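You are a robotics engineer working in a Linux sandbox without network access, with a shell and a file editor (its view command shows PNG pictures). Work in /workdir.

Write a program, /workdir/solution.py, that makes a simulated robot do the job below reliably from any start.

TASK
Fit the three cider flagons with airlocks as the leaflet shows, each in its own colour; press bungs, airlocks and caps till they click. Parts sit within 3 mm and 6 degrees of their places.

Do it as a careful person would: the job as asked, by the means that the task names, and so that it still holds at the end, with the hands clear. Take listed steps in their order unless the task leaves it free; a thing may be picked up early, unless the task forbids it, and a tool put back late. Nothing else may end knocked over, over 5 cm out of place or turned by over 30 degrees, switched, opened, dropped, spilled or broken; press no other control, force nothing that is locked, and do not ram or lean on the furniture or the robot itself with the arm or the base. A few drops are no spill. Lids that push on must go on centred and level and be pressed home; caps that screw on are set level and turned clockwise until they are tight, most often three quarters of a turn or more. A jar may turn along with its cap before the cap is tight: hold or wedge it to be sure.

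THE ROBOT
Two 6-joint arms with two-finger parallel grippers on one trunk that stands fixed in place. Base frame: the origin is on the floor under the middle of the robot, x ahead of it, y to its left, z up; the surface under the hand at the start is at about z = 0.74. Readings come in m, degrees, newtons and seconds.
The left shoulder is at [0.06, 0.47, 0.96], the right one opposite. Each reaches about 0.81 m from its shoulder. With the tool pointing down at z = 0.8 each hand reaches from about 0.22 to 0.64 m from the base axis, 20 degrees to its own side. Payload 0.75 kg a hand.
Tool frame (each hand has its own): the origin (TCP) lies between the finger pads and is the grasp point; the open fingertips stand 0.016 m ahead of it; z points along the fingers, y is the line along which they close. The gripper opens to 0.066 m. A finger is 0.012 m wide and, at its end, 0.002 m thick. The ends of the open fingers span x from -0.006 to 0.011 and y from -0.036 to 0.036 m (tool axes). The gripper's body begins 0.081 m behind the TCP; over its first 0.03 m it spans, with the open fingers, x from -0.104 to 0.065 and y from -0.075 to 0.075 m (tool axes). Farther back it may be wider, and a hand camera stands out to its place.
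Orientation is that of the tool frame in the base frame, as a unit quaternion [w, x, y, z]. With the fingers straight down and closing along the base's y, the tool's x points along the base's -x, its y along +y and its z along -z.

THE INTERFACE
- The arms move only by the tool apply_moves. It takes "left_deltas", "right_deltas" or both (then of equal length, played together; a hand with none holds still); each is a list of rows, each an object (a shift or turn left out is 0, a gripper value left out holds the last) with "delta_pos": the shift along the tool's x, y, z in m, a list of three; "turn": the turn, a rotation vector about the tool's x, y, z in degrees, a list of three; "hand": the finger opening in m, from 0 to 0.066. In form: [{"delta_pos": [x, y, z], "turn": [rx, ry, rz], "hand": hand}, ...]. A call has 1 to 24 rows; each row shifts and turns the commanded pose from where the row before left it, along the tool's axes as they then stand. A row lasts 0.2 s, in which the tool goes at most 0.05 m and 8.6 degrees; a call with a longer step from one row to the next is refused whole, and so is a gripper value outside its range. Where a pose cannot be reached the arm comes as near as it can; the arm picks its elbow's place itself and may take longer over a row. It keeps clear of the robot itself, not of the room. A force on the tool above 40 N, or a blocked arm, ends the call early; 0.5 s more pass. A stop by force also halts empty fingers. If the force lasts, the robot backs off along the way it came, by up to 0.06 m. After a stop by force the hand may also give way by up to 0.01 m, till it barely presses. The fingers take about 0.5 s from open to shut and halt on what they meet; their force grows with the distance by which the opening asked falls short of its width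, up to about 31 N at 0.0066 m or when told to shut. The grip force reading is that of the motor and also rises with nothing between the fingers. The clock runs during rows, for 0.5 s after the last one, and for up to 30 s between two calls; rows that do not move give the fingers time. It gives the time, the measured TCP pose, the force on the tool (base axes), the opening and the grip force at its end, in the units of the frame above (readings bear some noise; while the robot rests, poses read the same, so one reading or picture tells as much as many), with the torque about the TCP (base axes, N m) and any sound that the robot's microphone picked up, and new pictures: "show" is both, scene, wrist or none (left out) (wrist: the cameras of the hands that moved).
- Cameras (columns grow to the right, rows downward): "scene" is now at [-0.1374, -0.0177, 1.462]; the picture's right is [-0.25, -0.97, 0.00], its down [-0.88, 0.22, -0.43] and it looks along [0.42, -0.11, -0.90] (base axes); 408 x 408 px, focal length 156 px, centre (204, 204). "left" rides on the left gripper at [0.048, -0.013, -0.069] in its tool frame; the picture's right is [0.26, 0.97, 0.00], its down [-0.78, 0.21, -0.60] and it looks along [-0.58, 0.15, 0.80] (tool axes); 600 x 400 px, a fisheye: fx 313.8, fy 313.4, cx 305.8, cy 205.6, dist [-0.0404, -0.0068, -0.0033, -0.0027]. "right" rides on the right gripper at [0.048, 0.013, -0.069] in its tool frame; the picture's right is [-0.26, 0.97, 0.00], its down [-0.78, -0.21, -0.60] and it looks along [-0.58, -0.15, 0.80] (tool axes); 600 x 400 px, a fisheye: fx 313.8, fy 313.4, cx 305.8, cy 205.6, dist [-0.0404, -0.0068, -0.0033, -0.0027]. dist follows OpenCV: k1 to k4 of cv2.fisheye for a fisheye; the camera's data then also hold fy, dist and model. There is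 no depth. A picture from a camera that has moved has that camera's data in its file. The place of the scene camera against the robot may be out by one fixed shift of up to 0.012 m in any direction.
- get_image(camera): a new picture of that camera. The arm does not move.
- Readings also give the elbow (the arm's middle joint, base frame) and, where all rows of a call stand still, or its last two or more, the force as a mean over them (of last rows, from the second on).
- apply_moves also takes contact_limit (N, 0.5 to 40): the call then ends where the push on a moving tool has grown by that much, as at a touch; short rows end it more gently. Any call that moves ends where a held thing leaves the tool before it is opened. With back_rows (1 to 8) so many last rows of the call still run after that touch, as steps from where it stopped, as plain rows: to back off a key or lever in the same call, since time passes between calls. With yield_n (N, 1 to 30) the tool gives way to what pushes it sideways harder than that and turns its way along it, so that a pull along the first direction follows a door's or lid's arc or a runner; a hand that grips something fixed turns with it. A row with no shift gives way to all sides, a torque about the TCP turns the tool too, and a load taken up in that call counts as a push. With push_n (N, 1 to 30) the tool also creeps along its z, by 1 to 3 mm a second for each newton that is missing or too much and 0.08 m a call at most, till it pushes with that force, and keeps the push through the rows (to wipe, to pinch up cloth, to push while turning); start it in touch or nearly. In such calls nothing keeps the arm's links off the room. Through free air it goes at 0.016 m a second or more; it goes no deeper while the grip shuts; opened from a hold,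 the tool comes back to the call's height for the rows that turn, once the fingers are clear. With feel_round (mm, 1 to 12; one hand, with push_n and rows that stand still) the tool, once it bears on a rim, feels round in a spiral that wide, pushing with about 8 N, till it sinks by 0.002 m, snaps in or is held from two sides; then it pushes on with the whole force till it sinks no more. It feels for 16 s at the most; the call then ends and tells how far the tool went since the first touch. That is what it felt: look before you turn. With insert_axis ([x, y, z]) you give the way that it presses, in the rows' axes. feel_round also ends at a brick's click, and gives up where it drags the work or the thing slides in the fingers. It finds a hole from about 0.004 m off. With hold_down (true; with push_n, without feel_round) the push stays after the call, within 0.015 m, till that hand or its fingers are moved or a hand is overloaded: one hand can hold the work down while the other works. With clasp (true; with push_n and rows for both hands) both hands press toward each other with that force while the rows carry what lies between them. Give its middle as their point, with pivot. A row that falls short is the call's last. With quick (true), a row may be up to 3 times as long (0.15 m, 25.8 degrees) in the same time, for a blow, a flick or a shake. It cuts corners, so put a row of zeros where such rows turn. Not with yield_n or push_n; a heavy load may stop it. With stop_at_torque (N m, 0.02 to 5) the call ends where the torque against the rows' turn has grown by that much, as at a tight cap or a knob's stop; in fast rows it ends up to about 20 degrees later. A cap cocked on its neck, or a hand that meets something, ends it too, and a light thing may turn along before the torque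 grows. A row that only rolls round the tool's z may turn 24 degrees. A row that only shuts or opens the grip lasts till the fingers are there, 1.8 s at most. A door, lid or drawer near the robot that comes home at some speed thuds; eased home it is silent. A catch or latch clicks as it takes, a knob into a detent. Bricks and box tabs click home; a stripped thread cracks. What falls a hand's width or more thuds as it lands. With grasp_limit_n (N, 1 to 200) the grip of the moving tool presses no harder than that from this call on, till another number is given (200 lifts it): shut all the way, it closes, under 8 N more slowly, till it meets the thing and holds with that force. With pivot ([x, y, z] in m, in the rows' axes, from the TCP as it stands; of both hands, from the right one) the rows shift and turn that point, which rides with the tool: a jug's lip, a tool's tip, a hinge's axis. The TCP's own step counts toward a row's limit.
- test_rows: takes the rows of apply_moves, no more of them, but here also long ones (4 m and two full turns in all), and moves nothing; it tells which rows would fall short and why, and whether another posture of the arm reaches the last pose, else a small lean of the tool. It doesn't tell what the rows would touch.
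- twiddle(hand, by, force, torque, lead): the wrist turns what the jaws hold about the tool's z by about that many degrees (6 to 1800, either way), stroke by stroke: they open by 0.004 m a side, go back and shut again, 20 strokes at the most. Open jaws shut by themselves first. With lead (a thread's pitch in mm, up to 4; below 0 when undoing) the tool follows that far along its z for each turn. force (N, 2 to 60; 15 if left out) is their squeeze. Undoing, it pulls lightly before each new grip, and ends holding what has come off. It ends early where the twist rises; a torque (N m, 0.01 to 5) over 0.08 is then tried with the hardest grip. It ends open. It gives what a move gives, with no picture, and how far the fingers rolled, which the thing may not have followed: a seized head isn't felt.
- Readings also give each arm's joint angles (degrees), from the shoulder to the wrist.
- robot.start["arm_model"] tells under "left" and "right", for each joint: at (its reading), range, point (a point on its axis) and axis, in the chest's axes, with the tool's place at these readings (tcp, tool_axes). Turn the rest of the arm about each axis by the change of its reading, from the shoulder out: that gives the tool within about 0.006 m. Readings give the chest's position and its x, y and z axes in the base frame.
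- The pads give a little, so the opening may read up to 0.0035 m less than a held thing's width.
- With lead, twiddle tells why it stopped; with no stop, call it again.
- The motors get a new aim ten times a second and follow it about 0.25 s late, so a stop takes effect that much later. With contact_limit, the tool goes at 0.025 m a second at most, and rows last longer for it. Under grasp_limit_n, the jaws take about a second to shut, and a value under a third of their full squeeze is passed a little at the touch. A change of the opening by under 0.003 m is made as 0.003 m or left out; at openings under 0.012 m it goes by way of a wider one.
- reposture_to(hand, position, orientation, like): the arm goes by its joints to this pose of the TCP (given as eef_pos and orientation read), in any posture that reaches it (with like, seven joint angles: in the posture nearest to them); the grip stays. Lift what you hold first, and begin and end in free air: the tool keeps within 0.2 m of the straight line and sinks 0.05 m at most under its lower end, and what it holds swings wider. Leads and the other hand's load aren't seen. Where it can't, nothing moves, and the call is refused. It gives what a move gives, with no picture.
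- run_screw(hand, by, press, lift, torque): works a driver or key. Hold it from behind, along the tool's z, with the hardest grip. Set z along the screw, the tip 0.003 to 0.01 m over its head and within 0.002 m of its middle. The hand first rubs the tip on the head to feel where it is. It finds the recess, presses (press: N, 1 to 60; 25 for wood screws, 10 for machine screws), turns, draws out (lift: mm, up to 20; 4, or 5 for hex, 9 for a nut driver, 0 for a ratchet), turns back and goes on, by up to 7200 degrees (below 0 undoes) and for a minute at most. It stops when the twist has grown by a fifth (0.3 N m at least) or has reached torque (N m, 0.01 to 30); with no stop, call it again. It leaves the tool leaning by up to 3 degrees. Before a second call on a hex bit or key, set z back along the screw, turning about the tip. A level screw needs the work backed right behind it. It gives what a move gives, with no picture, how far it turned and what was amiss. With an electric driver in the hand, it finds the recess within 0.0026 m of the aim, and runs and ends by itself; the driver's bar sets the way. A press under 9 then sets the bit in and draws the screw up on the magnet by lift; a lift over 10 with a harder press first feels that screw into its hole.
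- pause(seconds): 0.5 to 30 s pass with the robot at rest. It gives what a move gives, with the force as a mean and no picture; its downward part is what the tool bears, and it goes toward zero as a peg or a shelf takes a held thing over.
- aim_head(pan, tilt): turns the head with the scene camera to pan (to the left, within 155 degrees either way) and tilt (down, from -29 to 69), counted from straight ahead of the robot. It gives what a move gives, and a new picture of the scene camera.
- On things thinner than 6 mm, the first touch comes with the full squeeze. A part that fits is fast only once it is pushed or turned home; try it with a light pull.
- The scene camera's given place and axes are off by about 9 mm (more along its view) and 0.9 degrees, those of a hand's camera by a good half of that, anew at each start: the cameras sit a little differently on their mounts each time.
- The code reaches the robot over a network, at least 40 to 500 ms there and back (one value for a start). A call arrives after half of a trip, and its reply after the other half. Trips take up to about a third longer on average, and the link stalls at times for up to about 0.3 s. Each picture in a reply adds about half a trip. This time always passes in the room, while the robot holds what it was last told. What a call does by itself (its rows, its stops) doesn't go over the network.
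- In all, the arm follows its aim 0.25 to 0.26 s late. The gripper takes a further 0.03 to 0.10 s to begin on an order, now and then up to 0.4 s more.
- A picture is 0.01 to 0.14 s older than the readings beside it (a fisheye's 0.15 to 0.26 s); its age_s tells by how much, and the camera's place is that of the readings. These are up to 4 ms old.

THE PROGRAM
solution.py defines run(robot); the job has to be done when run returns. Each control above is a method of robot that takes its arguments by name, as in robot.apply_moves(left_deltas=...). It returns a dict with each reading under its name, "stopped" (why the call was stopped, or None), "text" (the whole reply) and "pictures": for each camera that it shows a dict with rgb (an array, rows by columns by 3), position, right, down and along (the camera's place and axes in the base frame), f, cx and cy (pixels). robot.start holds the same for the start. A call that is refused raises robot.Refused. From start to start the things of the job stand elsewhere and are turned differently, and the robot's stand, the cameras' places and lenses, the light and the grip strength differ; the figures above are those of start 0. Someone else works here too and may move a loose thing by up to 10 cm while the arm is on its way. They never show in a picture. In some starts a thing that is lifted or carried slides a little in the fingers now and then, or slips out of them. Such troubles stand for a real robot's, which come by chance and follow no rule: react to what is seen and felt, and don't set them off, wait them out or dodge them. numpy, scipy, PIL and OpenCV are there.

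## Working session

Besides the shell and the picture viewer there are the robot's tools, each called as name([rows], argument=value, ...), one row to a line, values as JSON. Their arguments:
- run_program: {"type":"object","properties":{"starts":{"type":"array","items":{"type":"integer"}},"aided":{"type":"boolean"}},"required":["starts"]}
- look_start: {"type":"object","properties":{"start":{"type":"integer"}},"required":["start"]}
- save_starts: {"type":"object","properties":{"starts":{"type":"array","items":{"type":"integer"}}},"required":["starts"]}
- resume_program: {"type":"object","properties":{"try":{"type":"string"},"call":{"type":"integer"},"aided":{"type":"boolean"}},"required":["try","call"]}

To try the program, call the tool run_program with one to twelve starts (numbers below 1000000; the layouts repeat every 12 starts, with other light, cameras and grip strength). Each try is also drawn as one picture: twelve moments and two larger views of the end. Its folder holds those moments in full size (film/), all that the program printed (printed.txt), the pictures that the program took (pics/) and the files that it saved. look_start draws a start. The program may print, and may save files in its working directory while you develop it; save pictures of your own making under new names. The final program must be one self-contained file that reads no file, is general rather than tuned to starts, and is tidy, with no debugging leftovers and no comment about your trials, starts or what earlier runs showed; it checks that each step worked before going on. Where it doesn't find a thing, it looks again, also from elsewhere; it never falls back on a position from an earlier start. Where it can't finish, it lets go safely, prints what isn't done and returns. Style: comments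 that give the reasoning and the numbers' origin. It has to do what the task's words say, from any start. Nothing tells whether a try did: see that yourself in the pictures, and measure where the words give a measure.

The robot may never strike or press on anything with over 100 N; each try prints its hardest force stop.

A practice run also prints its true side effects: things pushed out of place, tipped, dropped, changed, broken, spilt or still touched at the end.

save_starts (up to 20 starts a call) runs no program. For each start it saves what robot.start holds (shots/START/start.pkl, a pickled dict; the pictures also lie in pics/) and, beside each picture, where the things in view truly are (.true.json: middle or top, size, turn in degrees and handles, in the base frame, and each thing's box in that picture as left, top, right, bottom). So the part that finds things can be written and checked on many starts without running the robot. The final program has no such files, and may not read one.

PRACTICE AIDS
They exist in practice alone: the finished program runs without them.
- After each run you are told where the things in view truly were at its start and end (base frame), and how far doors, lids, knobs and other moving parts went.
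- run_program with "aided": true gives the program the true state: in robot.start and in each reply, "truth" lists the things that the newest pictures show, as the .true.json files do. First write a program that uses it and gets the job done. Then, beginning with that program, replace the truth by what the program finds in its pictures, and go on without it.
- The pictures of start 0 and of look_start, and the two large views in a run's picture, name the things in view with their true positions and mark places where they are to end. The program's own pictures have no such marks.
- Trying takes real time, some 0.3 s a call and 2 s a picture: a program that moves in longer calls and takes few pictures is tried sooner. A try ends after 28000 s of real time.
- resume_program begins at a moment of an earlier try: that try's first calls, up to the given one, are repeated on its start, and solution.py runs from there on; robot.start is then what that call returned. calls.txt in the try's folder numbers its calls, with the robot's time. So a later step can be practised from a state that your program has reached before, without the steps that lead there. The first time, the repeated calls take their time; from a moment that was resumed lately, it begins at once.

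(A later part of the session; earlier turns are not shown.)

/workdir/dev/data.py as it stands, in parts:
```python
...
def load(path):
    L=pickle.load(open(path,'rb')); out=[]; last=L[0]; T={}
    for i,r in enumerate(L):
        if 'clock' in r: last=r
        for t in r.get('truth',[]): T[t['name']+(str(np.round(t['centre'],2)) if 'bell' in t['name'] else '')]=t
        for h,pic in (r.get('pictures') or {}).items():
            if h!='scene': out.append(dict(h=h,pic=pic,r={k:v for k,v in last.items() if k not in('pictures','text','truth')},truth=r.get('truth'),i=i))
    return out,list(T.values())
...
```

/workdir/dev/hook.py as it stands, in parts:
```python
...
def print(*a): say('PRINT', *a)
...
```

run_program(starts=[24,25,26,27,28,29,30,31,32,33,34,35], aided=true)

```text
start 24: the program ran to its end; ended at 1295 s after 682 calls; force stops 0; side effects: none; picture: runs/031_start24/film.png
truly, at the start (base frame, m): red neck ring middle [0.33, -0.066, 0.746], turned 128.0 degrees; float bell middle [0.3, -0.524, 0.761], turned 119.0 degrees; green neck ring middle [0.528, 0.039, 0.746], turned -149.0 degrees; float bell middle [0.256, -0.506, 0.761], turned -14.0 degrees; purple neck ring middle [0.263, -0.424, 0.746], turned -10.0 degrees; float bell middle [0.516, -0.701, 0.761], turned 3.0 degrees; red bung middle [0.499, -0.054, 0.753], turned -123.0 degrees; red airlock middle [0.528, -0.306, 0.757], turned -53.0 degrees; red dust cap middle [0.292, -0.618, 0.751], turned -7.0 degrees; green bung middle [0.569, -0.221, 0.753], turned 10.0 degrees; green airlock middle [0.514, -0.599, 0.757], turned -160.0 degrees; green dust cap middle [0.592, -0.408, 0.751], turned -29.0 degrees; purple bung middle [0.34, 0.169, 0.753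], turned 45.0 degrees; purple airlock middle [0.46, -0.725, 0.757], turned -94.0 degrees; purple dust cap middle [0.298, -0.172, 0.751], turned -130.0 degrees; flagon carrier middle [0.4, -0.3, 0.81], turned -90.0 degrees
truly, at the end (base frame, m): red neck ring middle [0.399, -0.19, 0.858], turned 45.0 degrees; float bell middle [0.399, -0.3, 0.932], turned 29.0 degrees; green neck ring middle [0.399, -0.3, 0.858], turned 136.0 degrees; float bell middle [0.4, -0.411, 0.932], turned -89.0 degrees; purple neck ring middle [0.398, -0.41, 0.858], turned 144.0 degrees; red bung middle [0.399, -0.19, 0.879], turned -128.0 degrees; red airlock middle [0.399, -0.19, 0.909], turned -165.0 degrees; red dust cap middle [0.399, -0.19, 0.948], turned -57.0 degrees; green bung middle [0.399, -0.3, 0.879], turned 11.0 degrees; green airlock middle [0.399, -0.3, 0.909], turned -173.0 degrees; green dust cap middle [0.399, -0.3, 0.948], turned -60.0 degrees; purple bung middle [0.4, -0.41, 0.879], turned 38.0 degrees; purple airlock middle [0.4, -0.41, 0.909], turned 157.0 degrees; purple dust cap middle [0.4, -0.41, 0.948], turned -79.0 degrees; airlock stand middle [0.395, -0.62, 0.753], turned -90.0 degrees

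start 25: the program ran to its end; ended at 1339 s after 827 calls; force stops 0; side effects: none; picture: runs/031_start25/film.png
truly, at the start (base frame, m): red neck ring middle [0.334, 0.011, 0.746], turned 142.0 degrees; float bell middle [0.303, -0.546, 0.761], turned -2.0 degrees; green neck ring middle [0.54, 0.075, 0.746], turned 138.0 degrees; float bell middle [0.59, -0.256, 0.761], turned -161.0 degrees; purple neck ring middle [0.388, 0.161, 0.746], turned -54.0 degrees; float bell middle [0.286, -0.604, 0.761], turned -96.0 degrees; red bung middle [0.558, -0.089, 0.753], turned -50.0 degrees; red airlock middle [0.606, -0.433, 0.757], turned 21.0 degrees; red dust cap middle [0.641, -0.577, 0.751], turned 155.0 degrees; green bung middle [0.589, 0.168, 0.753], turned -10.0 degrees; green airlock middle [0.541, -0.466, 0.757], turned -94.0 degrees; green dust cap middle [0.3, -0.417, 0.751], turned -174.0 degrees; purple bung middle [0.306, 0.16, 0.753], turned 153.0 degrees; purple airlock middle [0.331, -0.257, 0.757], turned -5.0 degrees; purple dust cap middle [0.586, -0.173, 0.751], turned -101.0 degrees; flagon carrier middle [0.45, -0.2, 0.81], turned -90.0 degrees
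truly, at the end (base frame, m): red neck ring middle [0.45, -0.089, 0.858], turned 117.0 degrees; float bell middle [0.449, -0.308, 0.932], turned -99.0 degrees; green neck ring middle [0.449, -0.197, 0.858], turned 26.0 degrees; purple neck ring middle [0.45, -0.307, 0.858], turned 112.0 degrees; red bung middle [0.449, -0.088, 0.879], turned -94.0 degrees; red airlock middle [0.449, -0.088, 0.909], turned 135.0 degrees; red dust cap middle [0.449, -0.088, 0.948], turned -153.0 degrees; green bung middle [0.449, -0.198, 0.879], turned -41.0 degrees; green dust cap middle [0.449, -0.198, 0.948], turned 81.0 degrees; purple bung middle [0.449, -0.308, 0.879], turned 161.0 degrees; purple airlock middle [0.449, -0.308, 0.909], turned -165.0 degrees; purple dust cap middle [0.449, -0.308, 0.948], turned -169.0 degrees; airlock stand middle [0.417, -0.529, 0.753], turned -98.0 degrees

start 26: the program ran to its end; ended at 1335 s after 724 calls; force stops 0; side effects: none; picture: runs/031_start26/film.png
truly, at the start (base frame, m): red neck ring middle [0.534, 0.217, 0.746], turned 115.0 degrees; float bell middle [0.587, -0.083, 0.761], turned -38.0 degrees; green neck ring middle [0.37, 0.222, 0.746], turned -85.0 degrees; float bell middle [0.538, -0.166, 0.761], turned 156.0 degrees; purple neck ring middle [0.373, 0.331, 0.746], turned -167.0 degrees; float bell middle [0.557, -0.541, 0.761], turned 138.0 degrees; red bung middle [0.641, 0.114, 0.753], turned -44.0 degrees; red airlock middle [0.316, -0.61, 0.757], turned -54.0 degrees; red dust cap middle [0.57, -0.464, 0.751], turned -29.0 degrees; green bung middle [0.504, 0.299, 0.753], turned -75.0 degrees; green airlock middle [0.664, -0.374, 0.757], turned 125.0 degrees; green dust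 cap middle [0.58, -0.334, 0.751], turned -67.0 degrees; purple bung middle [0.392, 0.136, 0.753], turned 136.0 degrees; purple airlock middle [0.342, -0.491, 0.757], turned -64.0 degrees; purple dust cap middle [0.319, -0.206, 0.751], turned -135.0 degrees; flagon carrier middle [0.45, -0.1, 0.81], turned -90.0 degrees
truly, at the end (base frame, m): red neck ring middle [0.449, 0.01, 0.858], turned 100.0 degrees; float bell middle [0.449, -0.21, 0.932], turned -45.0 degrees; green neck ring middle [0.45, -0.1, 0.858], turned -26.0 degrees; float bell middle [0.45, -0.101, 0.932], turned -1.0 degrees; purple neck ring middle [0.449, -0.21, 0.858], turned 118.0 degrees; red bung middle [0.45, 0.01, 0.879], turned -82.0 degrees; red airlock middle [0.45, 0.01, 0.909], turned -167.0 degrees; red dust cap middle [0.45, 0.01, 0.949], turned 74.0 degrees; green bung middle [0.45, -0.1, 0.879], turned -52.0 degrees; green airlock middle [0.45, -0.1, 0.909], turned -173.0 degrees; green dust cap middle [0.45, -0.1, 0.948], turned -36.0 degrees; purple bung middle [0.45, -0.21, 0.879], turned 32.0 degrees; purple airlock middle [0.45, -0.21, 0.909], turned 177.0 degrees; purple dust cap middle [0.45, -0.21, 0.948], turned -54.0 degrees; airlock stand middle [0.445, -0.42, 0.753], turned -90.0 degrees

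start 27: the program ran to its end; ended at 1072 s after 592 calls; force stops 0; side effects: none; picture: runs/031_start27/film.png
truly, at the start (base frame, m): red neck ring middle [0.426, 0.333, 0.746], turned -153.0 degrees; float bell middle [0.597, 0.116, 0.761], turned -147.0 degrees; green neck ring middle [0.699, 0.522, 0.746], turned -160.0 degrees; float bell middle [0.334, -0.317, 0.761], turned 166.0 degrees; purple neck ring middle [0.372, 0.111, 0.746], turned 154.0 degrees; float bell middle [0.345, -0.444, 0.761], turned 147.0 degrees; red bung middle [0.367, 0.423, 0.753], turned -63.0 degrees; red airlock middle [0.653, -0.371, 0.757], turned 67.0 degrees; red dust cap middle [0.646, -0.224, 0.751], turned 145.0 degrees; green bung middle [0.536, 0.354, 0.753], turned 67.0 degrees; green airlock middle [0.723, -0.2, 0.757], turned -58.0 degrees; green dust cap middle [0.618, -0.006, 0.751], turned -94.0 degrees; purple bung middle [0.377, 0.224, 0.753], turned 48.0 degrees; purple airlock middle [0.396, -0.176, 0.757], turned -9.0 degrees; purple dust cap middle [0.402, -0.095, 0.751], turned -3.0 degrees; flagon carrier middle [0.5, 0.05, 0.81], turned -90.0 degrees
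truly, at the end (base frame, m): red neck ring middle [0.496, 0.177, 0.858], turned 117.0 degrees; float bell middle [0.513, 0.29, 0.761], turned 167.0 degrees; green neck ring middle [0.499, 0.068, 0.858], turned 155.0 degrees; float bell middle [0.334, -0.317, 0.761], turned 166.0 degrees; purple neck ring middle [0.499, -0.045, 0.858], turned -153.0 degrees; float bell middle [0.345, -0.444, 0.761], turned 147.0 degrees; red bung middle [0.497, 0.176, 0.879], turned 165.0 degrees; red airlock middle [0.653, -0.371, 0.757], turned 67.0 degrees; red dust cap middle [0.566, -0.427, 0.751], turned -170.0 degrees; green bung middle [0.499, 0.066, 0.879], turned 0.0 degrees; green airlock middle [0.741, -0.188, 0.757], turned 34.0 degrees; green dust cap middle [0.475, -0.442, 0.751], turned -35.0 degrees; purple bung middle [0.5, -0.044, 0.879], turned -28.0 degrees; purple airlock middle [0.396, -0.176, 0.757], turned -9.0 degrees; purple dust cap middle [0.397, -0.277, 0.751], turned -138.0 degrees

start 28: the program ran to its end; ended at 1502 s after 772 calls; force stops 0; side effects: none; picture: runs/031_start28/film.png
truly, at the start (base frame, m): red neck ring middle [0.373, 0.087, 0.746], turned -84.0 degrees; float bell middle [0.385, -0.139, 0.761], turned 84.0 degrees; green neck ring middle [0.656, 0.262, 0.746], turned -32.0 degrees; float bell middle [0.335, -0.323, 0.761], turned -24.0 degrees; purple neck ring middle [0.357, 0.238, 0.746], turned 4.0 degrees; red bung middle [0.638, 0.401, 0.753], turned 2.0 degrees; red airlock middle [0.408, -0.435, 0.757], turned 130.0 degrees; red dust cap middle [0.397, -0.059, 0.751], turned -127.0 degrees; green bung middle [0.585, 0.185, 0.753], turned 83.0 degrees; green airlock middle [0.39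, -0.31, 0.757], turned -87.0 degrees; green dust cap middle [0.66, -0.238, 0.751], turned -13.0 degrees; purple bung middle [0.491, 0.328, 0.753], turned 31.0 degrees; purple airlock middle [0.635, -0.009, 0.757], turned 123.0 degrees; purple dust cap middle [0.593, -0.309, 0.751], turned -14.0 degrees; flagon carrier middle [0.5, -0.05, 0.81], turned -90.0 degrees; airlock stand middle [0.495, -0.37, 0.753], turned -90.0 degrees
truly, at the end (base frame, m): red neck ring middle [0.492, 0.062, 0.858], turned -39.0 degrees; green neck ring middle [0.495, -0.048, 0.858], turned -35.0 degrees; float bell middle [0.498, -0.158, 0.932], turned 103.0 degrees; purple neck ring middle [0.498, -0.158, 0.858], turned -71.0 degrees; red airlock middle [0.493, 0.062, 0.909], turned -174.0 degrees; red dust cap middle [0.488, 0.183, 0.751], turned 165.0 degrees; green airlock middle [0.495, -0.048, 0.909], turned -173.0 degrees; green dust cap middle [0.66, -0.238, 0.751], turned -13.0 degrees; purple dust cap middle [0.593, -0.309, 0.751], turned -14.0 degrees

start 29: the program ran to its end; ended at 1129 s after 644 calls; force stops 0; side effects: none; picture: runs/031_start29/film.png
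truly, at the start (base frame, m): red neck ring middle [0.316, 0.061, 0.746], turned 137.0 degrees; float bell middle [0.613, -0.13, 0.761], turned -65.0 degrees; green neck ring middle [0.469, 0.175, 0.746], turned -41.0 degrees; float bell middle [0.584, -0.297, 0.761], turned 159.0 degrees; purple neck ring middle [0.3, -0.055, 0.746], turned 87.0 degrees; float bell middle [0.613, -0.416, 0.761], turned 139.0 degrees; red bung middle [0.534, 0.392, 0.753], turned 140.0 degrees; red airlock middle [0.302, -0.136, 0.757], turned 135.0 degrees; red dust cap middle [0.539, -0.473, 0.751], turned -138.0 degrees; green bung middle [0.382, 0.357, 0.753], turned 147.0 degrees; green airlock middle [0.402, -0.533, 0.757], turned 92.0 degrees; green dust cap middle [0.335, -0.34, 0.751], turned 99.0 degrees; purple bung middle [0.591, 0.177, 0.753], turned -147.0 degrees; purple airlock middle [0.329, -0.218, 0.757], turned -159.0 degrees; purple dust cap middle [0.31, -0.444, 0.751], turned 87.0 degrees; flagon carrier middle [0.45, -0.1, 0.81], turned -90.0 degrees
truly, at the end (base frame, m): red neck ring middle [0.451, 0.01, 0.858], turned 82.0 degrees; float bell middle [0.449, -0.099, 0.932], turned -71.0 degrees; green neck ring middle [0.45, -0.099, 0.858], turned 3.0 degrees; float bell middle [0.449, -0.21, 0.932], turned 174.0 degrees; purple neck ring middle [0.449, -0.21, 0.858], turned 79.0 degrees; red bung middle [0.45, 0.01, 0.879], turned 34.0 degrees; red airlock middle [0.45, 0.01, 0.909], turned -168.0 degrees; red dust cap middle [0.45, 0.01, 0.948], turned -35.0 degrees; green bung middle [0.45, -0.1, 0.879], turned 34.0 degrees; green airlock middle [0.45, -0.1, 0.909], turned -158.0 degrees; green dust cap middle [0.45, -0.1, 0.948], turned -128.0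 degrees; purple bung middle [0.45, -0.21, 0.879], turned 162.0 degrees; purple airlock middle [0.45, -0.21, 0.909], turned -170.0 degrees; purple dust cap middle [0.45, -0.21, 0.948], turned -108.0 degrees; airlock stand middle [0.445, -0.42, 0.753], turned -90.0 degrees

start 30: the program ran to its end; ended at 1733 s after 841 calls; force stops 0; side effects: none; picture: runs/031_start30/film.png
truly, at the start (base frame, m): red neck ring middle [0.358, 0.34, 0.746], turned 88.0 degrees; float bell middle [0.555, 0.114, 0.761], turned 91.0 degrees; green neck ring middle [0.508, 0.367, 0.746], turned -117.0 degrees; float bell middle [0.545, -0.407, 0.761], turned -145.0 degrees; purple neck ring middle [0.503, 0.252, 0.746], turned 171.0 degrees; float bell middle [0.309, -0.436, 0.761], turned 128.0 degrees; red bung middle [0.662, 0.248, 0.753], turned -132.0 degrees; red airlock middle [0.549, -0.014, 0.757], turned -34.0 degrees; red dust cap middle [0.338, -0.229, 0.751], turned -16.0 degrees; green bung middle [0.546, 0.449, 0.753], turned 147.0 degrees; green airlock middle [0.601, -0.312, 0.757], turned -115.0 degrees; green dust cap middle [0.359, -0.353, 0.751], turned 134.0 degrees; purple bung middle [0.388, 0.249, 0.753], turned 158.0 degrees; purple airlock middle [0.327, -0.072, 0.757], turned 126.0 degrees; purple dust cap middle [0.558, -0.089, 0.751], turned 56.0 degrees; flagon carrier middle [0.45, 0.0, 0.81], turned -90.0 degrees
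truly, at the end (base frame, m): red neck ring middle [0.449, 0.104, 0.858], turned -150.0 degrees; float bell middle [0.448, -0.006, 0.932], turned 121.0 degrees; green neck ring middle [0.448, -0.006, 0.858], turned 136.0 degrees; float bell middle [0.446, -0.117, 0.932], turned -115.0 degrees; purple neck ring middle [0.447, -0.116, 0.858], turned -152.0 degrees; red bung middle [0.449, 0.104, 0.879], turned -147.0 degrees; red airlock middle [0.449, 0.104, 0.909], turned -119.0 degrees; red dust cap middle [0.449, 0.104, 0.948], turned 66.0 degrees; green bung middle [0.448, -0.006, 0.879], turned 34.0 degrees; green airlock middle [0.448, -0.006, 0.909], turned -157.0 degrees; green dust cap middle [0.448, -0.007, 0.949], turned -108.0 degrees; purple bung middle [0.447, -0.116, 0.879], turned -167.0 degrees; purple airlock middle [0.447, -0.116, 0.909], turned -164.0 degrees; purple dust cap middle [0.447, -0.116, 0.948], turned 15.0 degrees

start 31: the program ran to its end; ended at 887 s after 454 calls; force stops 0; side effects: none; picture: runs/031_start31/film.png
truly, at the start (base frame, m): red neck ring middle [0.362, 0.049, 0.746], turned 127.0 degrees; float bell middle [0.358, -0.227, 0.761], turned -16.0 degrees; green neck ring middle [0.441, 0.369, 0.746], turned -85.0 degrees; float bell middle [0.573, -0.353, 0.761], turned 98.0 degrees; purple neck ring middle [0.64, -0.035, 0.746], turned -56.0 degrees; float bell middle [0.668, -0.289, 0.761], turned 67.0 degrees; red bung middle [0.497, 0.272, 0.753], turned -34.0 degrees; red airlock middle [0.628, -0.165, 0.757], turned 34.0 degrees; red dust cap middle [0.354, -0.343, 0.751], turned -43.0 degrees; green bung middle [0.396, 0.22, 0.753], turned -61.0 degrees; green airlock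 middle [0.479, -0.154, 0.757], turned -3.0 degrees; green dust cap middle [0.58, -0.263, 0.751], turned 145.0 degrees; purple bung middle [0.356, 0.452, 0.753], turned 43.0 degrees; purple airlock middle [0.503, -0.421, 0.757], turned -173.0 degrees; purple dust cap middle [0.397, -0.136, 0.751], turned -69.0 degrees; flagon carrier middle [0.5, 0.05, 0.81], turned -90.0 degrees
truly, at the end (base frame, m): red neck ring middle [0.362, 0.049, 0.746], turned 127.0 degrees; float bell middle [0.358, -0.227, 0.761], turned -16.0 degrees; green neck ring middle [0.498, 0.056, 0.858], turned -2.0 degrees; float bell middle [0.573, -0.353, 0.761], turned 98.0 degrees; purple neck ring middle [0.344, -0.05, 0.746], turned -15.0 degrees; float bell middle [0.668, -0.289, 0.761], turned 67.0 degrees; red bung middle [0.497, 0.272, 0.753], turned -34.0 degrees; red airlock middle [0.628, -0.165, 0.757], turned 34.0 degrees; red dust cap middle [0.354, -0.343, 0.751], turned -43.0 degrees; green bung middle [0.396, 0.22, 0.753], turned -61.0 degrees; green airlock middle [0.378, -0.451, 0.757], turned -150.0 degrees; green dust cap middle [0.58, -0.263, 0.751], turned 145.0 degrees; purple bung middle [0.356, 0.452, 0.753], turned 43.0 degrees; purple airlock middle [0.503, -0.421, 0.757], turned -173.0 degrees; purple dust cap middle [0.397, -0.136, 0.751], turned -69.0 degrees

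start 32: the program ran to its end; ended at 1083 s after 667 calls; force stops 0; side effects: none; picture: runs/031_start32/film.png
truly, at the start (base frame, m): red neck ring middle [0.427, 0.127, 0.746], turned 119.0 degrees; green neck ring middle [0.325, -0.011, 0.746], turned -5.0 degrees; purple neck ring middle [0.453, 0.026, 0.746], turned 159.0 degrees; red bung middle [0.42, 0.263, 0.753], turned 153.0 degrees; red airlock middle [0.536, -0.745, 0.757], turned -76.0 degrees; red dust cap middle [0.59, -0.405, 0.751], turned -48.0 degrees; green bung middle [0.349, -0.136, 0.753], turned 27.0 degrees; green airlock middle [0.514, -0.458, 0.757], turned 47.0 degrees; green dust cap middle [0.331, -0.486, 0.751], turned -172.0 degrees; purple bung middle [0.573, -0.248, 0.753], turned 99.0 degrees; purple airlock middle [0.294, -0.251, 0.757], turned -109.0 degrees; purple dust cap middle [0.365, -0.729, 0.751], turned 62.0 degrees; flagon carrier middle [0.45, -0.25, 0.81], turned -90.0 degrees
truly, at the end (base frame, m): red neck ring middle [0.449, -0.139, 0.858], turned 51.0 degrees; green neck ring middle [0.45, -0.251, 0.858], turned -47.0 degrees; float bell middle [0.449, -0.361, 0.932], turned 42.0 degrees; purple neck ring middle [0.449, -0.361, 0.858], turned 90.0 degrees; float bell middle [0.45, -0.251, 0.932], turned -1.0 degrees; red bung middle [0.45, -0.14, 0.879], turned -171.0 degrees; red dust cap middle [0.45, -0.14, 0.948], turned -13.0 degrees; green bung middle [0.45, -0.25, 0.879], turned 41.0 degrees; green airlock middle [0.45, -0.25, 0.909], turned 76.0 degrees; green dust cap middle [0.45, -0.25, 0.948], turned -9.0 degrees; purple bung middle [0.449, -0.36, 0.879], turned -14.0 degrees; purple airlock middle [0.449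, -0.36, 0.909], turned 179.0 degrees; purple dust cap middle [0.449, -0.36, 0.948], turned -155.0 degrees; airlock stand middle [0.445, -0.57, 0.753], turned -90.0 degrees

start 33: the program ran to its end; ended at 1397 s after 869 calls; force stops 0; side effects: none; picture: runs/031_start33/film.png
truly, at the start (base frame, m): red neck ring middle [0.352, 0.252, 0.746], turned 66.0 degrees; float bell middle [0.629, -0.216, 0.761], turned -99.0 degrees; green neck ring middle [0.374, 0.108, 0.746], turned -63.0 degrees; float bell middle [0.349, -0.352, 0.761], turned 122.0 degrees; purple neck ring middle [0.531, 0.272, 0.746], turned -63.0 degrees; float bell middle [0.364, -0.569, 0.761], turned -164.0 degrees; red bung middle [0.623, 0.136, 0.753], turned -56.0 degrees; red airlock middle [0.647, -0.596, 0.757], turned 76.0 degrees; red dust cap middle [0.741, -0.356, 0.751], turned -39.0 degrees; green bung middle [0.344, -0.087, 0.753], turned -116.0 degrees; green airlock middle [0.592, -0.484, 0.757], turned -156.0 degrees; green dust cap middle [0.513, -0.629, 0.751], turned -18.0 degrees; purple bung middle [0.708, 0.256, 0.753], turned 167.0 degrees; purple airlock middle [0.626, -0.05, 0.757], turned -51.0 degrees; purple dust cap middle [0.399, -0.222, 0.751], turned 59.0 degrees; flagon carrier middle [0.5, -0.15, 0.81], turned -90.0 degrees
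truly, at the end (base frame, m): red neck ring middle [0.494, -0.039, 0.858], turned 141.0 degrees; green neck ring middle [0.496, -0.149, 0.858], turned -115.0 degrees; float bell middle [0.496, -0.258, 0.932], turned -125.0 degrees; purple neck ring middle [0.496, -0.258, 0.858], turned -131.0 degrees; float bell middle [0.495, -0.04, 0.932], turned -22.0 degrees; red bung middle [0.495, -0.038, 0.879], turned -48.0 degrees; red airlock middle [0.495, -0.038, 0.909], turned -168.0 degrees; red dust cap middle [0.495, -0.038, 0.948], turned -47.0 degrees; green bung middle [0.496, -0.148, 0.879], turned -86.0 degrees; green airlock middle [0.496, -0.148, 0.909], turned -165.0 degrees; green dust cap middle [0.496, -0.148, 0.948], turned 86.0 degrees; purple bung middle [0.497, -0.258, 0.879], turned 168.0 degrees; purple airlock middle [0.497, -0.258, 0.909], turned -140.0 degrees; purple dust cap middle [0.497, -0.258, 0.948], turned 90.0 degrees; airlock stand middle [0.495, -0.47, 0.753], turned -90.0 degrees

start 34: the program ran to its end; ended at 1482 s after 802 calls; force stops 1, the hardest at 40 N; side effects: none; picture: runs/031_start34/film.png
truly, at the start (base frame, m): red neck ring middle [0.323, 0.224, 0.746], turned -134.0 degrees; float bell middle [0.487, -0.455, 0.761], turned 157.0 degrees; green neck ring middle [0.298, 0.382, 0.746], turned -79.0 degrees; float bell middle [0.551, -0.346, 0.761], turned 14.0 degrees; purple neck ring middle [0.572, 0.001, 0.746], turned -2.0 degrees; float bell middle [0.373, -0.29, 0.761], turned 46.0 degrees; red bung middle [0.667, 0.357, 0.753], turned 133.0 degrees; red airlock middle [0.574, -0.102, 0.757], turned 75.0 degrees; red dust cap middle [0.553, -0.228, 0.751], turned 126.0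 degrees; green bung middle [0.569, 0.287, 0.753], turned 155.0 degrees; green airlock middle [0.577, -0.433, 0.757], turned -64.0 degrees; green dust cap middle [0.675, -0.234, 0.751], turned 1.0 degrees; purple bung middle [0.558, 0.212, 0.753], turned -36.0 degrees; purple airlock middle [0.304, -0.254, 0.757], turned -177.0 degrees; purple dust cap middle [0.33, -0.094, 0.751], turned -157.0 degrees; flagon carrier middle [0.45, 0.0, 0.81], turned -90.0 degrees
truly, at the end (base frame, m): red neck ring middle [0.449, 0.113, 0.858], turned 113.0 degrees; green neck ring middle [0.45, 0.003, 0.858], turned 128.0 degrees; purple neck ring middle [0.45, -0.109, 0.858], turned 103.0 degrees; float bell middle [0.451, 0.002, 0.932], turned 152.0 degrees; red bung middle [0.45, 0.112, 0.879], turned 118.0 degrees; red airlock middle [0.45, 0.112, 0.909], turned -154.0 degrees; red dust cap middle [0.45, 0.112, 0.948], turned 96.0 degrees; green bung middle [0.45, 0.002, 0.879], turned 87.0 degrees; green airlock middle [0.45, 0.002, 0.909], turned -156.0 degrees; green dust cap middle [0.45, 0.002, 0.948], turned 34.0 degrees; purple bung middle [0.451, -0.108, 0.879], turned -6.0 degrees; purple airlock middle [0.451, -0.108, 0.909], turned -119.0 degrees; purple dust cap middle [0.451, -0.108, 0.948], turned -98.0 degrees

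start 35: the program ran to its end; ended at 1253 s after 723 calls; force stops 0; side effects: none; picture: runs/031_start35/film.png
truly, at the start (base frame, m): red neck ring middle [0.287, -0.126, 0.746], turned -15.0 degrees; float bell middle [0.392, -0.728, 0.761], turned -9.0 degrees; green neck ring middle [0.252, 0.121, 0.746], turned -87.0 degrees; float bell middle [0.293, -0.493, 0.761], turned 117.0 degrees; purple neck ring middle [0.581, 0.011, 0.746], turned 133.0 degrees; float bell middle [0.333, -0.615, 0.761], turned -2.0 degrees; red bung middle [0.549, 0.207, 0.753], turned -129.0 degrees; red airlock middle [0.55, -0.412, 0.757], turned -174.0 degrees; red dust cap middle [0.317, -0.763, 0.751], turned 18.0 degrees; green bung middle [0.563, -0.156, 0.753], turned 74.0 degrees; green airlock middle [0.52, -0.52, 0.757], turned -60.0 degrees; green dust cap middle [0.554, -0.615, 0.751], turned 141.0 degrees; purple bung middle [0.542, -0.243, 0.753], turned 58.0 degrees; purple airlock middle [0.29, -0.377, 0.757], turned 114.0 degrees; purple dust cap middle [0.511, -0.334, 0.751], turned 13.0 degrees; flagon carrier middle [0.4, -0.25, 0.81], turned -90.0 degrees
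truly, at the end (base frame, m): red neck ring middle [0.399, -0.141, 0.858], turned 82.0 degrees; green neck ring middle [0.4, -0.25, 0.858], turned 123.0 degrees; float bell middle [0.399, -0.251, 0.932], turned -78.0 degrees; purple neck ring middle [0.401, -0.36, 0.858], turned 59.0 degrees; float bell middle [0.4, -0.36, 0.932], turned 163.0 degrees; red bung middle [0.399, -0.141, 0.879], turned -120.0 degrees; red dust cap middle [0.399, -0.141, 0.948], turned -149.0 degrees; green bung middle [0.399, -0.25, 0.879], turned 50.0 degrees; green airlock middle [0.399, -0.25, 0.909], turned -167.0 degrees; green dust cap middle [0.399, -0.25, 0.948], turned -144.0 degrees; purple bung middle [0.4, -0.36, 0.879], turned 33.0 degrees; purple airlock middle [0.4, -0.36, 0.909], turned 176.0 degrees; purple dust cap middle [0.4, -0.36, 0.948], turned -115.0 degrees; airlock stand middle [0.395, -0.57, 0.753], turned -90.0 degrees
```

```bash
cd /workdir/runs; for s in $(seq 24 35); do echo "== $s snaps $(grep -c '!!.*snap' 031_start$s/log.txt)"; grep -E "PRINT|Trace|real|!!" 031_start$s/log.txt | grep -v '!! snap None' | cut -c1-170; done
```

```text
== 24 snaps 10
564   !! snap, pop None 
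570 PRINT fitting the green cap: no click yet
620   !! pop None 
659   !! snap, pop None 
665 PRINT fitting the red cap: no click yet
682 PRINT all three airlocks are fitted
682 real time 1218.0221350193024
== 25 snaps 10
161 PRINT fitting the red ring: the red ring is not where it was
718   !! snap, pop None 
726 PRINT fitting the green cap: no click yet
827 PRINT all three airlocks are fitted
827 real time 1294.1906116008759
== 26 snaps 9
724 PRINT all three airlocks are fitted
724 real time 1182.1643941402435
== 27 snaps 3
74 PRINT moving the purple bung: the purple bung is not where it was
167   !! None stopped in row 2 (left hand): the held thing left the tool; the commanded pose is now the  
176 PRINT sliding the carrier: stopped in row 2 (left hand): the held thing left the tool; the commanded pose is now the measured one
256 PRINT moving the green airlock: the grip on the green airlock failed
260 PRINT moving the green airlock: the green airlock has been moved
591 PRINT stopped: fitting the green airlock failed
592 PRINT not done: red airlock, green airlock, purple airlock, white bell, white bell, white bell, red cap, green cap, purple cap
592 real time 1076.5289902687073
== 28 snaps 6
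47 PRINT moving the red ring: the red ring has been moved
771 PRINT stopped: the flagons are not to be seen
772 PRINT not done: red cap, green cap, purple cap
772 real time 1242.2484712600708
== 29 snaps 9
644 PRINT all three airlocks are fitted
644 real time 1099.5366325378418
== 30 snaps 9
841 PRINT all three airlocks are fitted
841 real time 1433.3085570335388
== 31 snaps 0
195 PRINT fitting the purple ring: the purple ring is not to be made out in the fingers
208 PRINT fitting the purple ring: the purple ring is not to be made out in the fingers
221 PRINT fitting the purple ring: the purple ring is not to be made out in the fingers
234 PRINT fitting the purple ring: the purple ring is not to be made out in the fingers
266 PRINT fitting the purple ring: the purple ring is not to be made out in the fingers
286 PRINT fitting the purple ring: the purple ring is not to be made out in the fingers
303 PRINT fitting the purple ring: the purple ring is not to be made out in the fingers
324 PRINT fitting the purple ring: the purple ring is not to be made out in the fingers
361 PRINT fitting the purple ring: the purple ring is not to be made out in the fingers
383 PRINT fitting the purple ring: the purple ring is not to be made out in the fingers
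399 PRINT fitting the purple ring: the purple ring is not to be made out in the fingers
412 PRINT fitting the purple ring: the purple ring is not to be made out in the fingers
446 PRINT fitting the purple ring: the purple ring is not to be made out in the fingers
447 PRINT stopped: fitting the purple ring failed
454 PRINT not done: red ring, purple ring, red bung, green bung, purple bung, red airlock, green airlock, purple airlock, white bell, white bell, white bell, red cap, gre
454 real time 940.2127377986908
== 32 snaps 10
612   !! snap, pop None 
616   !! pop None 
619 PRINT fitting the purple cap: no click yet
667 PRINT all three airlocks are fitted
667 real time 1118.5903499126434
== 33 snaps 9
776 PRINT fitting the purple cap: the purple cap has been moved
869 PRINT all three airlocks are fitted
869 real time 1256.695801973343
== 34 snaps 10
110 PRINT fitting the green ring: the green ring has been moved
651   !! snap, pop None 
657   !! pop None 
659 PRINT fitting the green cap: no click yet
677   !! None stopped in row 3 (left hand): the force on the tool passed its limit at 40 N (the readings 
677 PRINT fitting the green cap: stopped in row 3 (left hand): the force on the tool passed its limit at 40 N (the readings are from after the stop); the commanded pose i
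773   !! snap, pop None 
781 PRINT fitting the red cap: no click yet
802 PRINT all three airlocks are fitted
802 real time 1349.891459941864
== 35 snaps 12
354 PRINT fitting the purple airlock: the purple airlock has been moved
568   !! snap, pop None 
570   !! pop None 
576 PRINT fitting the green cap: no click yet
591   !! pop None 
593 PRINT fitting the green cap: no click yet
609 PRINT fitting the green cap: no click yet
625 PRINT fitting the green cap: no click yet
697   !! snap, pop None 
699   !! pop None 
705 PRINT fitting the red cap: no click yet
723 PRINT not done: a click on the green flagon
723 real time 1205.3821380138397
```

```bash
cd /workdir/runs; rng(){ awk -v a=$2 -v b=$3 '$1>=a && $1<=b' 031_start$1/log.txt | cut -c1-135; }; rng 24 556 566; rng 24 612 622; rng 24 652 661; echo; rng 35 560 572; rng 32 604 617
```

```text
557      v113 see_row brown flagon q 0.81 n 726 moved [-0.1  0.1  3.4] 0.2° est-true [-1.  -1.9  3.4] ttilt 0
557      v113 see_fitted green cap q 0.80 n 143 moved [ 1.1  0.2 -0.2] 0.9° est-true [-0.  -1.5  2.1] ttilt 0
558        go6 z 991.6 miss [ 0.4 -0.1  0.9] F [1.5 0.7 4.1] 
559        go1 z 985.6 miss [0.4 0.7 0.6] F [1.9 0.9 4.7] 
560        go1 z 980.6 miss [ 0.2 -0.2  0.4] F [ 2.4 -0.1  5.1] 
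561        push 7.0 [ 402.9 -300.3  980.4] F [-0.1 -0.4  1.9]
562        push 10.5 [ 402.7 -300.4  979.9] F [ 4.7  2.5 10. ]
563        push 14.0 [ 402.  -300.3  979.5] F [ 5.4  2.3 12.1]
564   !! snap, pop None 
564        push 17.5 [ 401.8 -300.6  978.8] F [ 4.3  2.1 12.2]
565        push 21.0 [ 401.3 -300.9  978.7] F [ 3.3  1.3 16. ]
566        push 24.5 [ 401.7 -300.7  978.5] F [ 6.1  3.4 21.8]
612      v121 see_row brown flagon q 0.79 n 731 moved [-0.5 -0.1  3. ] 0.3° est-true [-1.6 -2.8  3. ] ttilt 0
612      v121 see_fitted purple cap q 0.83 n 148 moved [1.3 0.  0.2] 1.3° est-true [-0.6 -2.6  2.2] ttilt 0
613        go6 z 991.7 miss [-0.1  1.9  0.4] F [0.8 1.  4.4] 
614        go1 z 985.7 miss [ 0.4 -0.  -0.2] F [0.8 0.4 4.5] 
615        go1 z 980.5 miss [0.5 0.5 0.1] F [7.  1.1 6.4] 
616        push 7.0 [ 403.4 -410.9  980.4] F [1.9 0.2 6. ]
617        push 10.5 [ 402.7 -411.1  980. ] F [2.2 0.2 8.5]
618        push 14.0 [ 402.3 -411.4  979.7] F [2.1 0.5 9.6]
619   !! snap None 
619        push 17.5 [ 402.6 -411.3  979.1] F [ 7.7  1.3 14.3]
620   !! pop None 
621   !! snap None 
621 take red cap [ 289.4 -621.9  751.5] clock 1185.7
621 arrive right lean 20 roll 0 cost 0.3 q [ -43   22  129   18   43 -149] clock 1185.7
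652      v128 see_row brown flagon q 0.76 n 296 moved [ 0.1 -0.2  3.2] 0.3° est-true [-0.7 -2.   3.2] ttilt 0
652      v128 see_fitted red cap q 0.79 n 141 moved [0.7 0.7 0.4] 0.9° est-true [-0.2 -1.4  2.6] ttilt 0
653        go6 z 992.1 miss [0.1 0.1 0.2] F [1.9 1.8 5.9] 
654        go1 z 986.1 miss [ 0.9 -0.4  0.3] F [1.  2.4 5.8] 
655        go1 z 980.7 miss [ 0.9 -0.1 -0.1] F [2.4 1.5 5.7] 
656        push 7.0 [ 403.8 -189.3  980.3] F [4.  2.7 6.7]
657        push 10.5 [ 403.6 -189.4  980.1] F [ 5.8  5.  11. ]
658        push 14.0 [ 402.8 -189.8  979.6] F [ 3.2  2.5 10.9]
659   !! snap, pop None 
659        push 17.5 [ 403.  -189.9  979. ] F [ 6.   4.9 15.3]
660        push 21.0 [ 403.1 -190.   978.8] F [ 6.2  4.5 18.1]
661        push 24.5 [ 402.8 -190.   978.8] F [ 5.9  4.  21.6]

562      v115 see_row brown flagon q 0.79 n 805 moved [0.3 0.4 1.7] 0.4° est-true [2.5 2.5 1.7] ttilt 0
562      v115 see_fitted green cap q 0.84 n 147 moved [ 1.   0.1 -0.1] 0.4° est-true [3.1 2.9 0.6] ttilt 0
563        go6 z 990.1 miss [-0.1 -0.4  0.7] F [1.2 0.2 4.6] 
564        go1 z 984.1 miss [-0.3  1.  -0.5] F [0.8 0.5 3.8] 
565        go1 z 979.1 miss [0.9 0.3 1.3] F [4.1 3.9 3.5] 
566        push 7.0 [ 406.9 -245.6  979.1] F [ 0.1 -0.2  2.9]
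567        push 10.5 [ 406.8 -245.7  978.6] F [ 6.3  3.3 11.8]
568   !! snap, pop None 
568        push 14.0 [ 406.6 -245.8  977.7] F [ 6.5  3.8 10.9]
569   !! snap None 
569        push 17.5 [ 406.6 -245.8  977.6] F [ 4.2  2.8 12.9]
570   !! pop None 
570        push 21.0 [ 406.5 -245.9  977.5] F [ 6.6  3.4 18.4]
571   !! snap None 
571        push 24.5 [ 406.5 -245.9  977.5] F [ 7.2  3.4 19.7]
572        push 28.0 [ 406.6 -245.9  977.4] F [ 7.2  3.3 24.7]
606      v118 see_row brown flagon q 0.76 n 725 moved [0.1 0.2 2.6] 0.3° est-true [ 0.2 -4.8  2.6] ttilt 0
606      v118 see_fitted purple cap q 0.80 n 141 moved [ 0.7  0.4 -0.4] 0.7° est-true [ 0.8 -4.7  1.2] ttilt 0
607        go6 z 990.7 miss [-0.6  0.1 -0.5] F [1.4 0.3 4.6] 
608        go1 z 984.7 miss [-0.5  0.1  0. ] F [1.1 0.6 4.9] 
609        go1 z 979.7 miss [0.2 0.4 0. ] F [ 4.1  1.2 11.5] 
610        push 7.0 [ 454.8 -363.6  979.6] F [2.6 1.1 7.5]
611        push 10.5 [ 454.6 -363.8  979.6] F [ 4.4  1.6 10.4]
612   !! snap, pop None 
612        push 14.0 [ 453.5 -364.3  978.7] F [ 5.   1.5 10.9]
613        push 17.5 [ 453.7 -364.4  978.5] F [ 4.6  1.5 14.3]
614   !! snap None 
614        push 21.0 [ 453.8 -364.5  978.4] F [ 8.8  2.4 20.5]
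615        push 24.5 [ 453.9 -364.5  978.4] F [ 9.4  2.7 23.6]
616   !! pop None 
616        push 28.0 [ 453.  -364.7  978.4] F [ 2.8  1.2 24.2]
617        push 31.5 [ 453.  -364.7  978.3] F [ 9.9  2.8 30.4]
```

```bash
cd /workdir/runs; rng(){ awk -v a=$2 -v b=$3 '$1>=a && $1<=b' 031_start$1/log.txt | cut -c1-135; }; rng 35 573 611 | grep -v "go[16]"; cd ../dev; cat > t2.py <<'E'
from lib import *
D=pickle.load(open('/workdir/runs/031_start35/d.pkl','rb'))
for L in D['looks']:
    if 555<L['call']<640 or L['call']>700: print(L['call'],[(t['name'],t['centre'],t['tilt']) for t in L['truth'] if t['name'].startswith('green') and 'ring' not in t['name']])
E
python t2.py; sed -n '590,593p' ../runs/031_start35/calls.txt | cut -c1-400
```

```text
573        push 31.5 [ 406.6 -246.   977.4] F [ 6.7  3.  26.4]
574        push 35.0 [ 406.6 -246.   977.3] F [ 9.   4.6 32.1]
576 PRINT fitting the green cap: no click yet
576 press green cap clock 1018.4
576 arrive right lean 10 roll 0 cost 0.0 q [ 34   5 100  -2  65 -15] clock 1018.4
579      v116 see_row brown flagon q 0.77 n 583 moved [-0.1  0.   1.6] 0.4° est-true [2.4 2.5 1.6] ttilt 0
579      v116 see_fitted green cap q 0.82 n 142 moved [ 0.4  0.2 -1.2] 0.4° est-true [2.4 3.1 0.4] ttilt 0
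583        push 7.0 [ 405.5 -243.7  977.6] F [1.6 0.7 3. ]
584        push 10.5 [ 405.6 -243.7  977.4] F [ 7.6  4.2 12.2]
585        push 14.0 [ 405.7 -243.8  977.3] F [ 8.6  5.5 15.7]
586        push 17.5 [ 405.6 -243.9  977.3] F [ 8.8  5.5 17.1]
587        push 21.0 [ 405.5 -243.9  977.3] F [11.1  7.  20.3]
588        push 24.5 [ 405.5 -244.   977.3] F [11.9  7.  23.7]
589        push 28.0 [ 405.5 -244.   977.2] F [11.9  6.1 26.2]
590        push 31.5 [ 405.4 -244.1  977.2] F [11.7  6.8 28.9]
591   !! pop None 
591        push 35.0 [ 405.2 -244.3  977.1] F [ 9.5  5.1 32.6]
593 PRINT fitting the green cap: no click yet
593 press green cap clock 1042.3
593 arrive right lean 10 roll 0 cost 0.0 q [ 36   6 100  -8  65  19] clock 1042.3
596      v117 see_row brown flagon q 0.78 n 794 moved [-0.  -0.4  1.7] 0.4° est-true [2.4 2.1 1.7] ttilt 0
596      v117 see_fitted green cap q 0.87 n 152 moved [ 0.2 -0.1 -1.2] 0.4° est-true [3.3 2.3 0.5] ttilt 0
600        push 7.0 [ 406.1 -247.2  977.9] F [-0.5 -0.6  1.7]
601        push 10.5 [ 406.2 -247.4  977.5] F [ 6.8  4.3 13. ]
602        push 14.0 [ 406.2 -247.4  977.5] F [ 7.7  5.  16.4]
603        push 17.5 [ 406.1 -247.5  977.4] F [ 7.5  4.5 19.1]
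604        push 21.0 [ 405.9 -247.6  977.4] F [ 7.3  4.6 21.3]
605        push 24.5 [ 405.9 -247.6  977.4] F [ 4.6  1.9 21.8]
606        push 28.0 [ 405.8 -247.7  977.3] F [ 7.4  4.  26.5]
607        push 31.5 [ 405.8 -247.7  977.2] F [11.2  6.8 33.8]
609 PRINT fitting the green cap: no click yet
609 press green cap clock 1065.9
609 arrive right lean 10 roll 0 cost 0.0 q [ 33   6  99   1  66 -32] clock 1065.9
557 [('green bung', [0.4, -0.25, 0.879], 0), ('green airlock', [0.4, -0.25, 0.909], 0), ('green dust cap', [0.399, -0.25, 0.951], 1)]
562 [('green bung', [0.4, -0.25, 0.879], 0), ('green airlock', [0.4, -0.25, 0.909], 0), ('green dust cap', [0.4, -0.25, 0.949], 0)]
579 [('green bung', [0.4, -0.25, 0.879], 0), ('green airlock', [0.4, -0.25, 0.909], 0), ('green dust cap', [0.4, -0.25, 0.948], 0)]
596 [('green bung', [0.399, -0.25, 0.879], 0), ('green airlock', [0.399, -0.25, 0.909], 0), ('green dust cap', [0.399, -0.25, 0.948], 0)]
612 [('green bung', [0.399, -0.25, 0.879], 0), ('green airlock', [0.399, -0.25, 0.909], 0), ('green dust cap', [0.399, -0.25, 0.948], 0)]
628 [('green bung', [0.399, -0.25, 0.879], 0), ('green airlock', [0.399, -0.25, 0.909], 0), ('green dust cap', [0.399, -0.25, 0.948], 0)]
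630 [('green bung', [0.399, -0.25, 0.879], 0), ('green airlock', [0.399, -0.25, 0.909], 0), ('green dust cap', [0.399, -0.25, 0.948], 0)]
637 [('green bung', [0.399, -0.25, 0.879], 0), ('green airlock', [0.399, -0.25, 0.909], 0), ('green dust cap', [0.399, -0.25, 0.948], 0)]
639 [('green bung', [0.399, -0.25, 0.879], 0), ('green airlock', [0.399, -0.25, 0.909], 0), ('green dust cap', [0.399, -0.25, 0.948], 0)]
708 [('green bung', [0.399, -0.25, 0.879], 0), ('green airlock', [0.399, -0.25, 0.909], 0), ('green dust cap', [0.399, -0.25, 0.948], 0)]
590 1037.6 s apply_moves
591 1038.9 s apply_moves
592 1040.0 s apply_moves
593 1042.3 s apply_moves
```

```bash
cd /workdir/dev; cat > t3.py <<'E'
from lib import *
for f in sorted(glob.glob('/workdir/runs/0[23]*/d.pkl')):
    D=pickle.load(open(f,'rb')); C=D.get('calls') if isinstance(D,dict) else None
    if not C: continue
    ev=[(i+1,c['heard'],c['clock']) for i,c in enumerate(C) if c.get('heard')]
    last=-99
    for j,(n,h,t) in enumerate(ev):
        if 'pop' in str(h) and n>last:
            s=[e for e in ev[j:] if e[0]<=n+32]; last=s[-1][0]
            print(f.split('/')[3],n,' | '.join('%+d %s %.1fs'%(e[0]-n,e[1],e[2]-t) for e in s))
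print([ (k,v) for k,v in C[567].items() if 'right' not in k and 'left' not in k])
E
python t3.py
```

```text
021_start8 968 +0 snap, pop 0.0s | +1 snap 1.0s
022_start0 676 +0 pop 0.0s | +1 snap 1.2s
022_start2 607 +0 snap, pop 0.0s | +1 snap 1.2s
023_start6 735 +0 pop 0.0s
023_start6 775 +0 pop 0.0s
023_start6 808 +0 pop 0.0s | +1 snap 1.3s
029_start3 886 +0 pop 0.0s | +1 snap 1.1s | +30 pop 52.3s
029_start4 822 +0 pop 0.0s
029_start6 855 +0 pop 0.0s
030_start10 733 +0 snap, pop 0.0s
031_start24 564 +0 snap, pop 0.0s
031_start24 620 +0 pop 0.0s | +1 snap 2.4s
031_start24 659 +0 snap, pop 0.0s
031_start25 718 +0 snap, pop 0.0s | +1 snap 1.2s
031_start32 612 +0 snap, pop 0.0s | +2 snap 2.5s | +4 pop 5.1s
031_start34 651 +0 snap, pop 0.0s | +1 snap 1.4s | +6 pop 8.1s
031_start34 773 +0 snap, pop 0.0s
031_start35 568 +0 snap, pop 0.0s | +1 snap 1.2s | +2 pop 2.6s | +3 snap 3.8s | +23 pop 31.6s
031_start35 697 +0 snap, pop 0.0s | +1 snap 1.3s | +2 pop 2.6s
[('stopped', None), ('clock', 1007.3), ('head pan, tilt', [-12.7, 45.8]), ('heard', 'snap, pop')]
```

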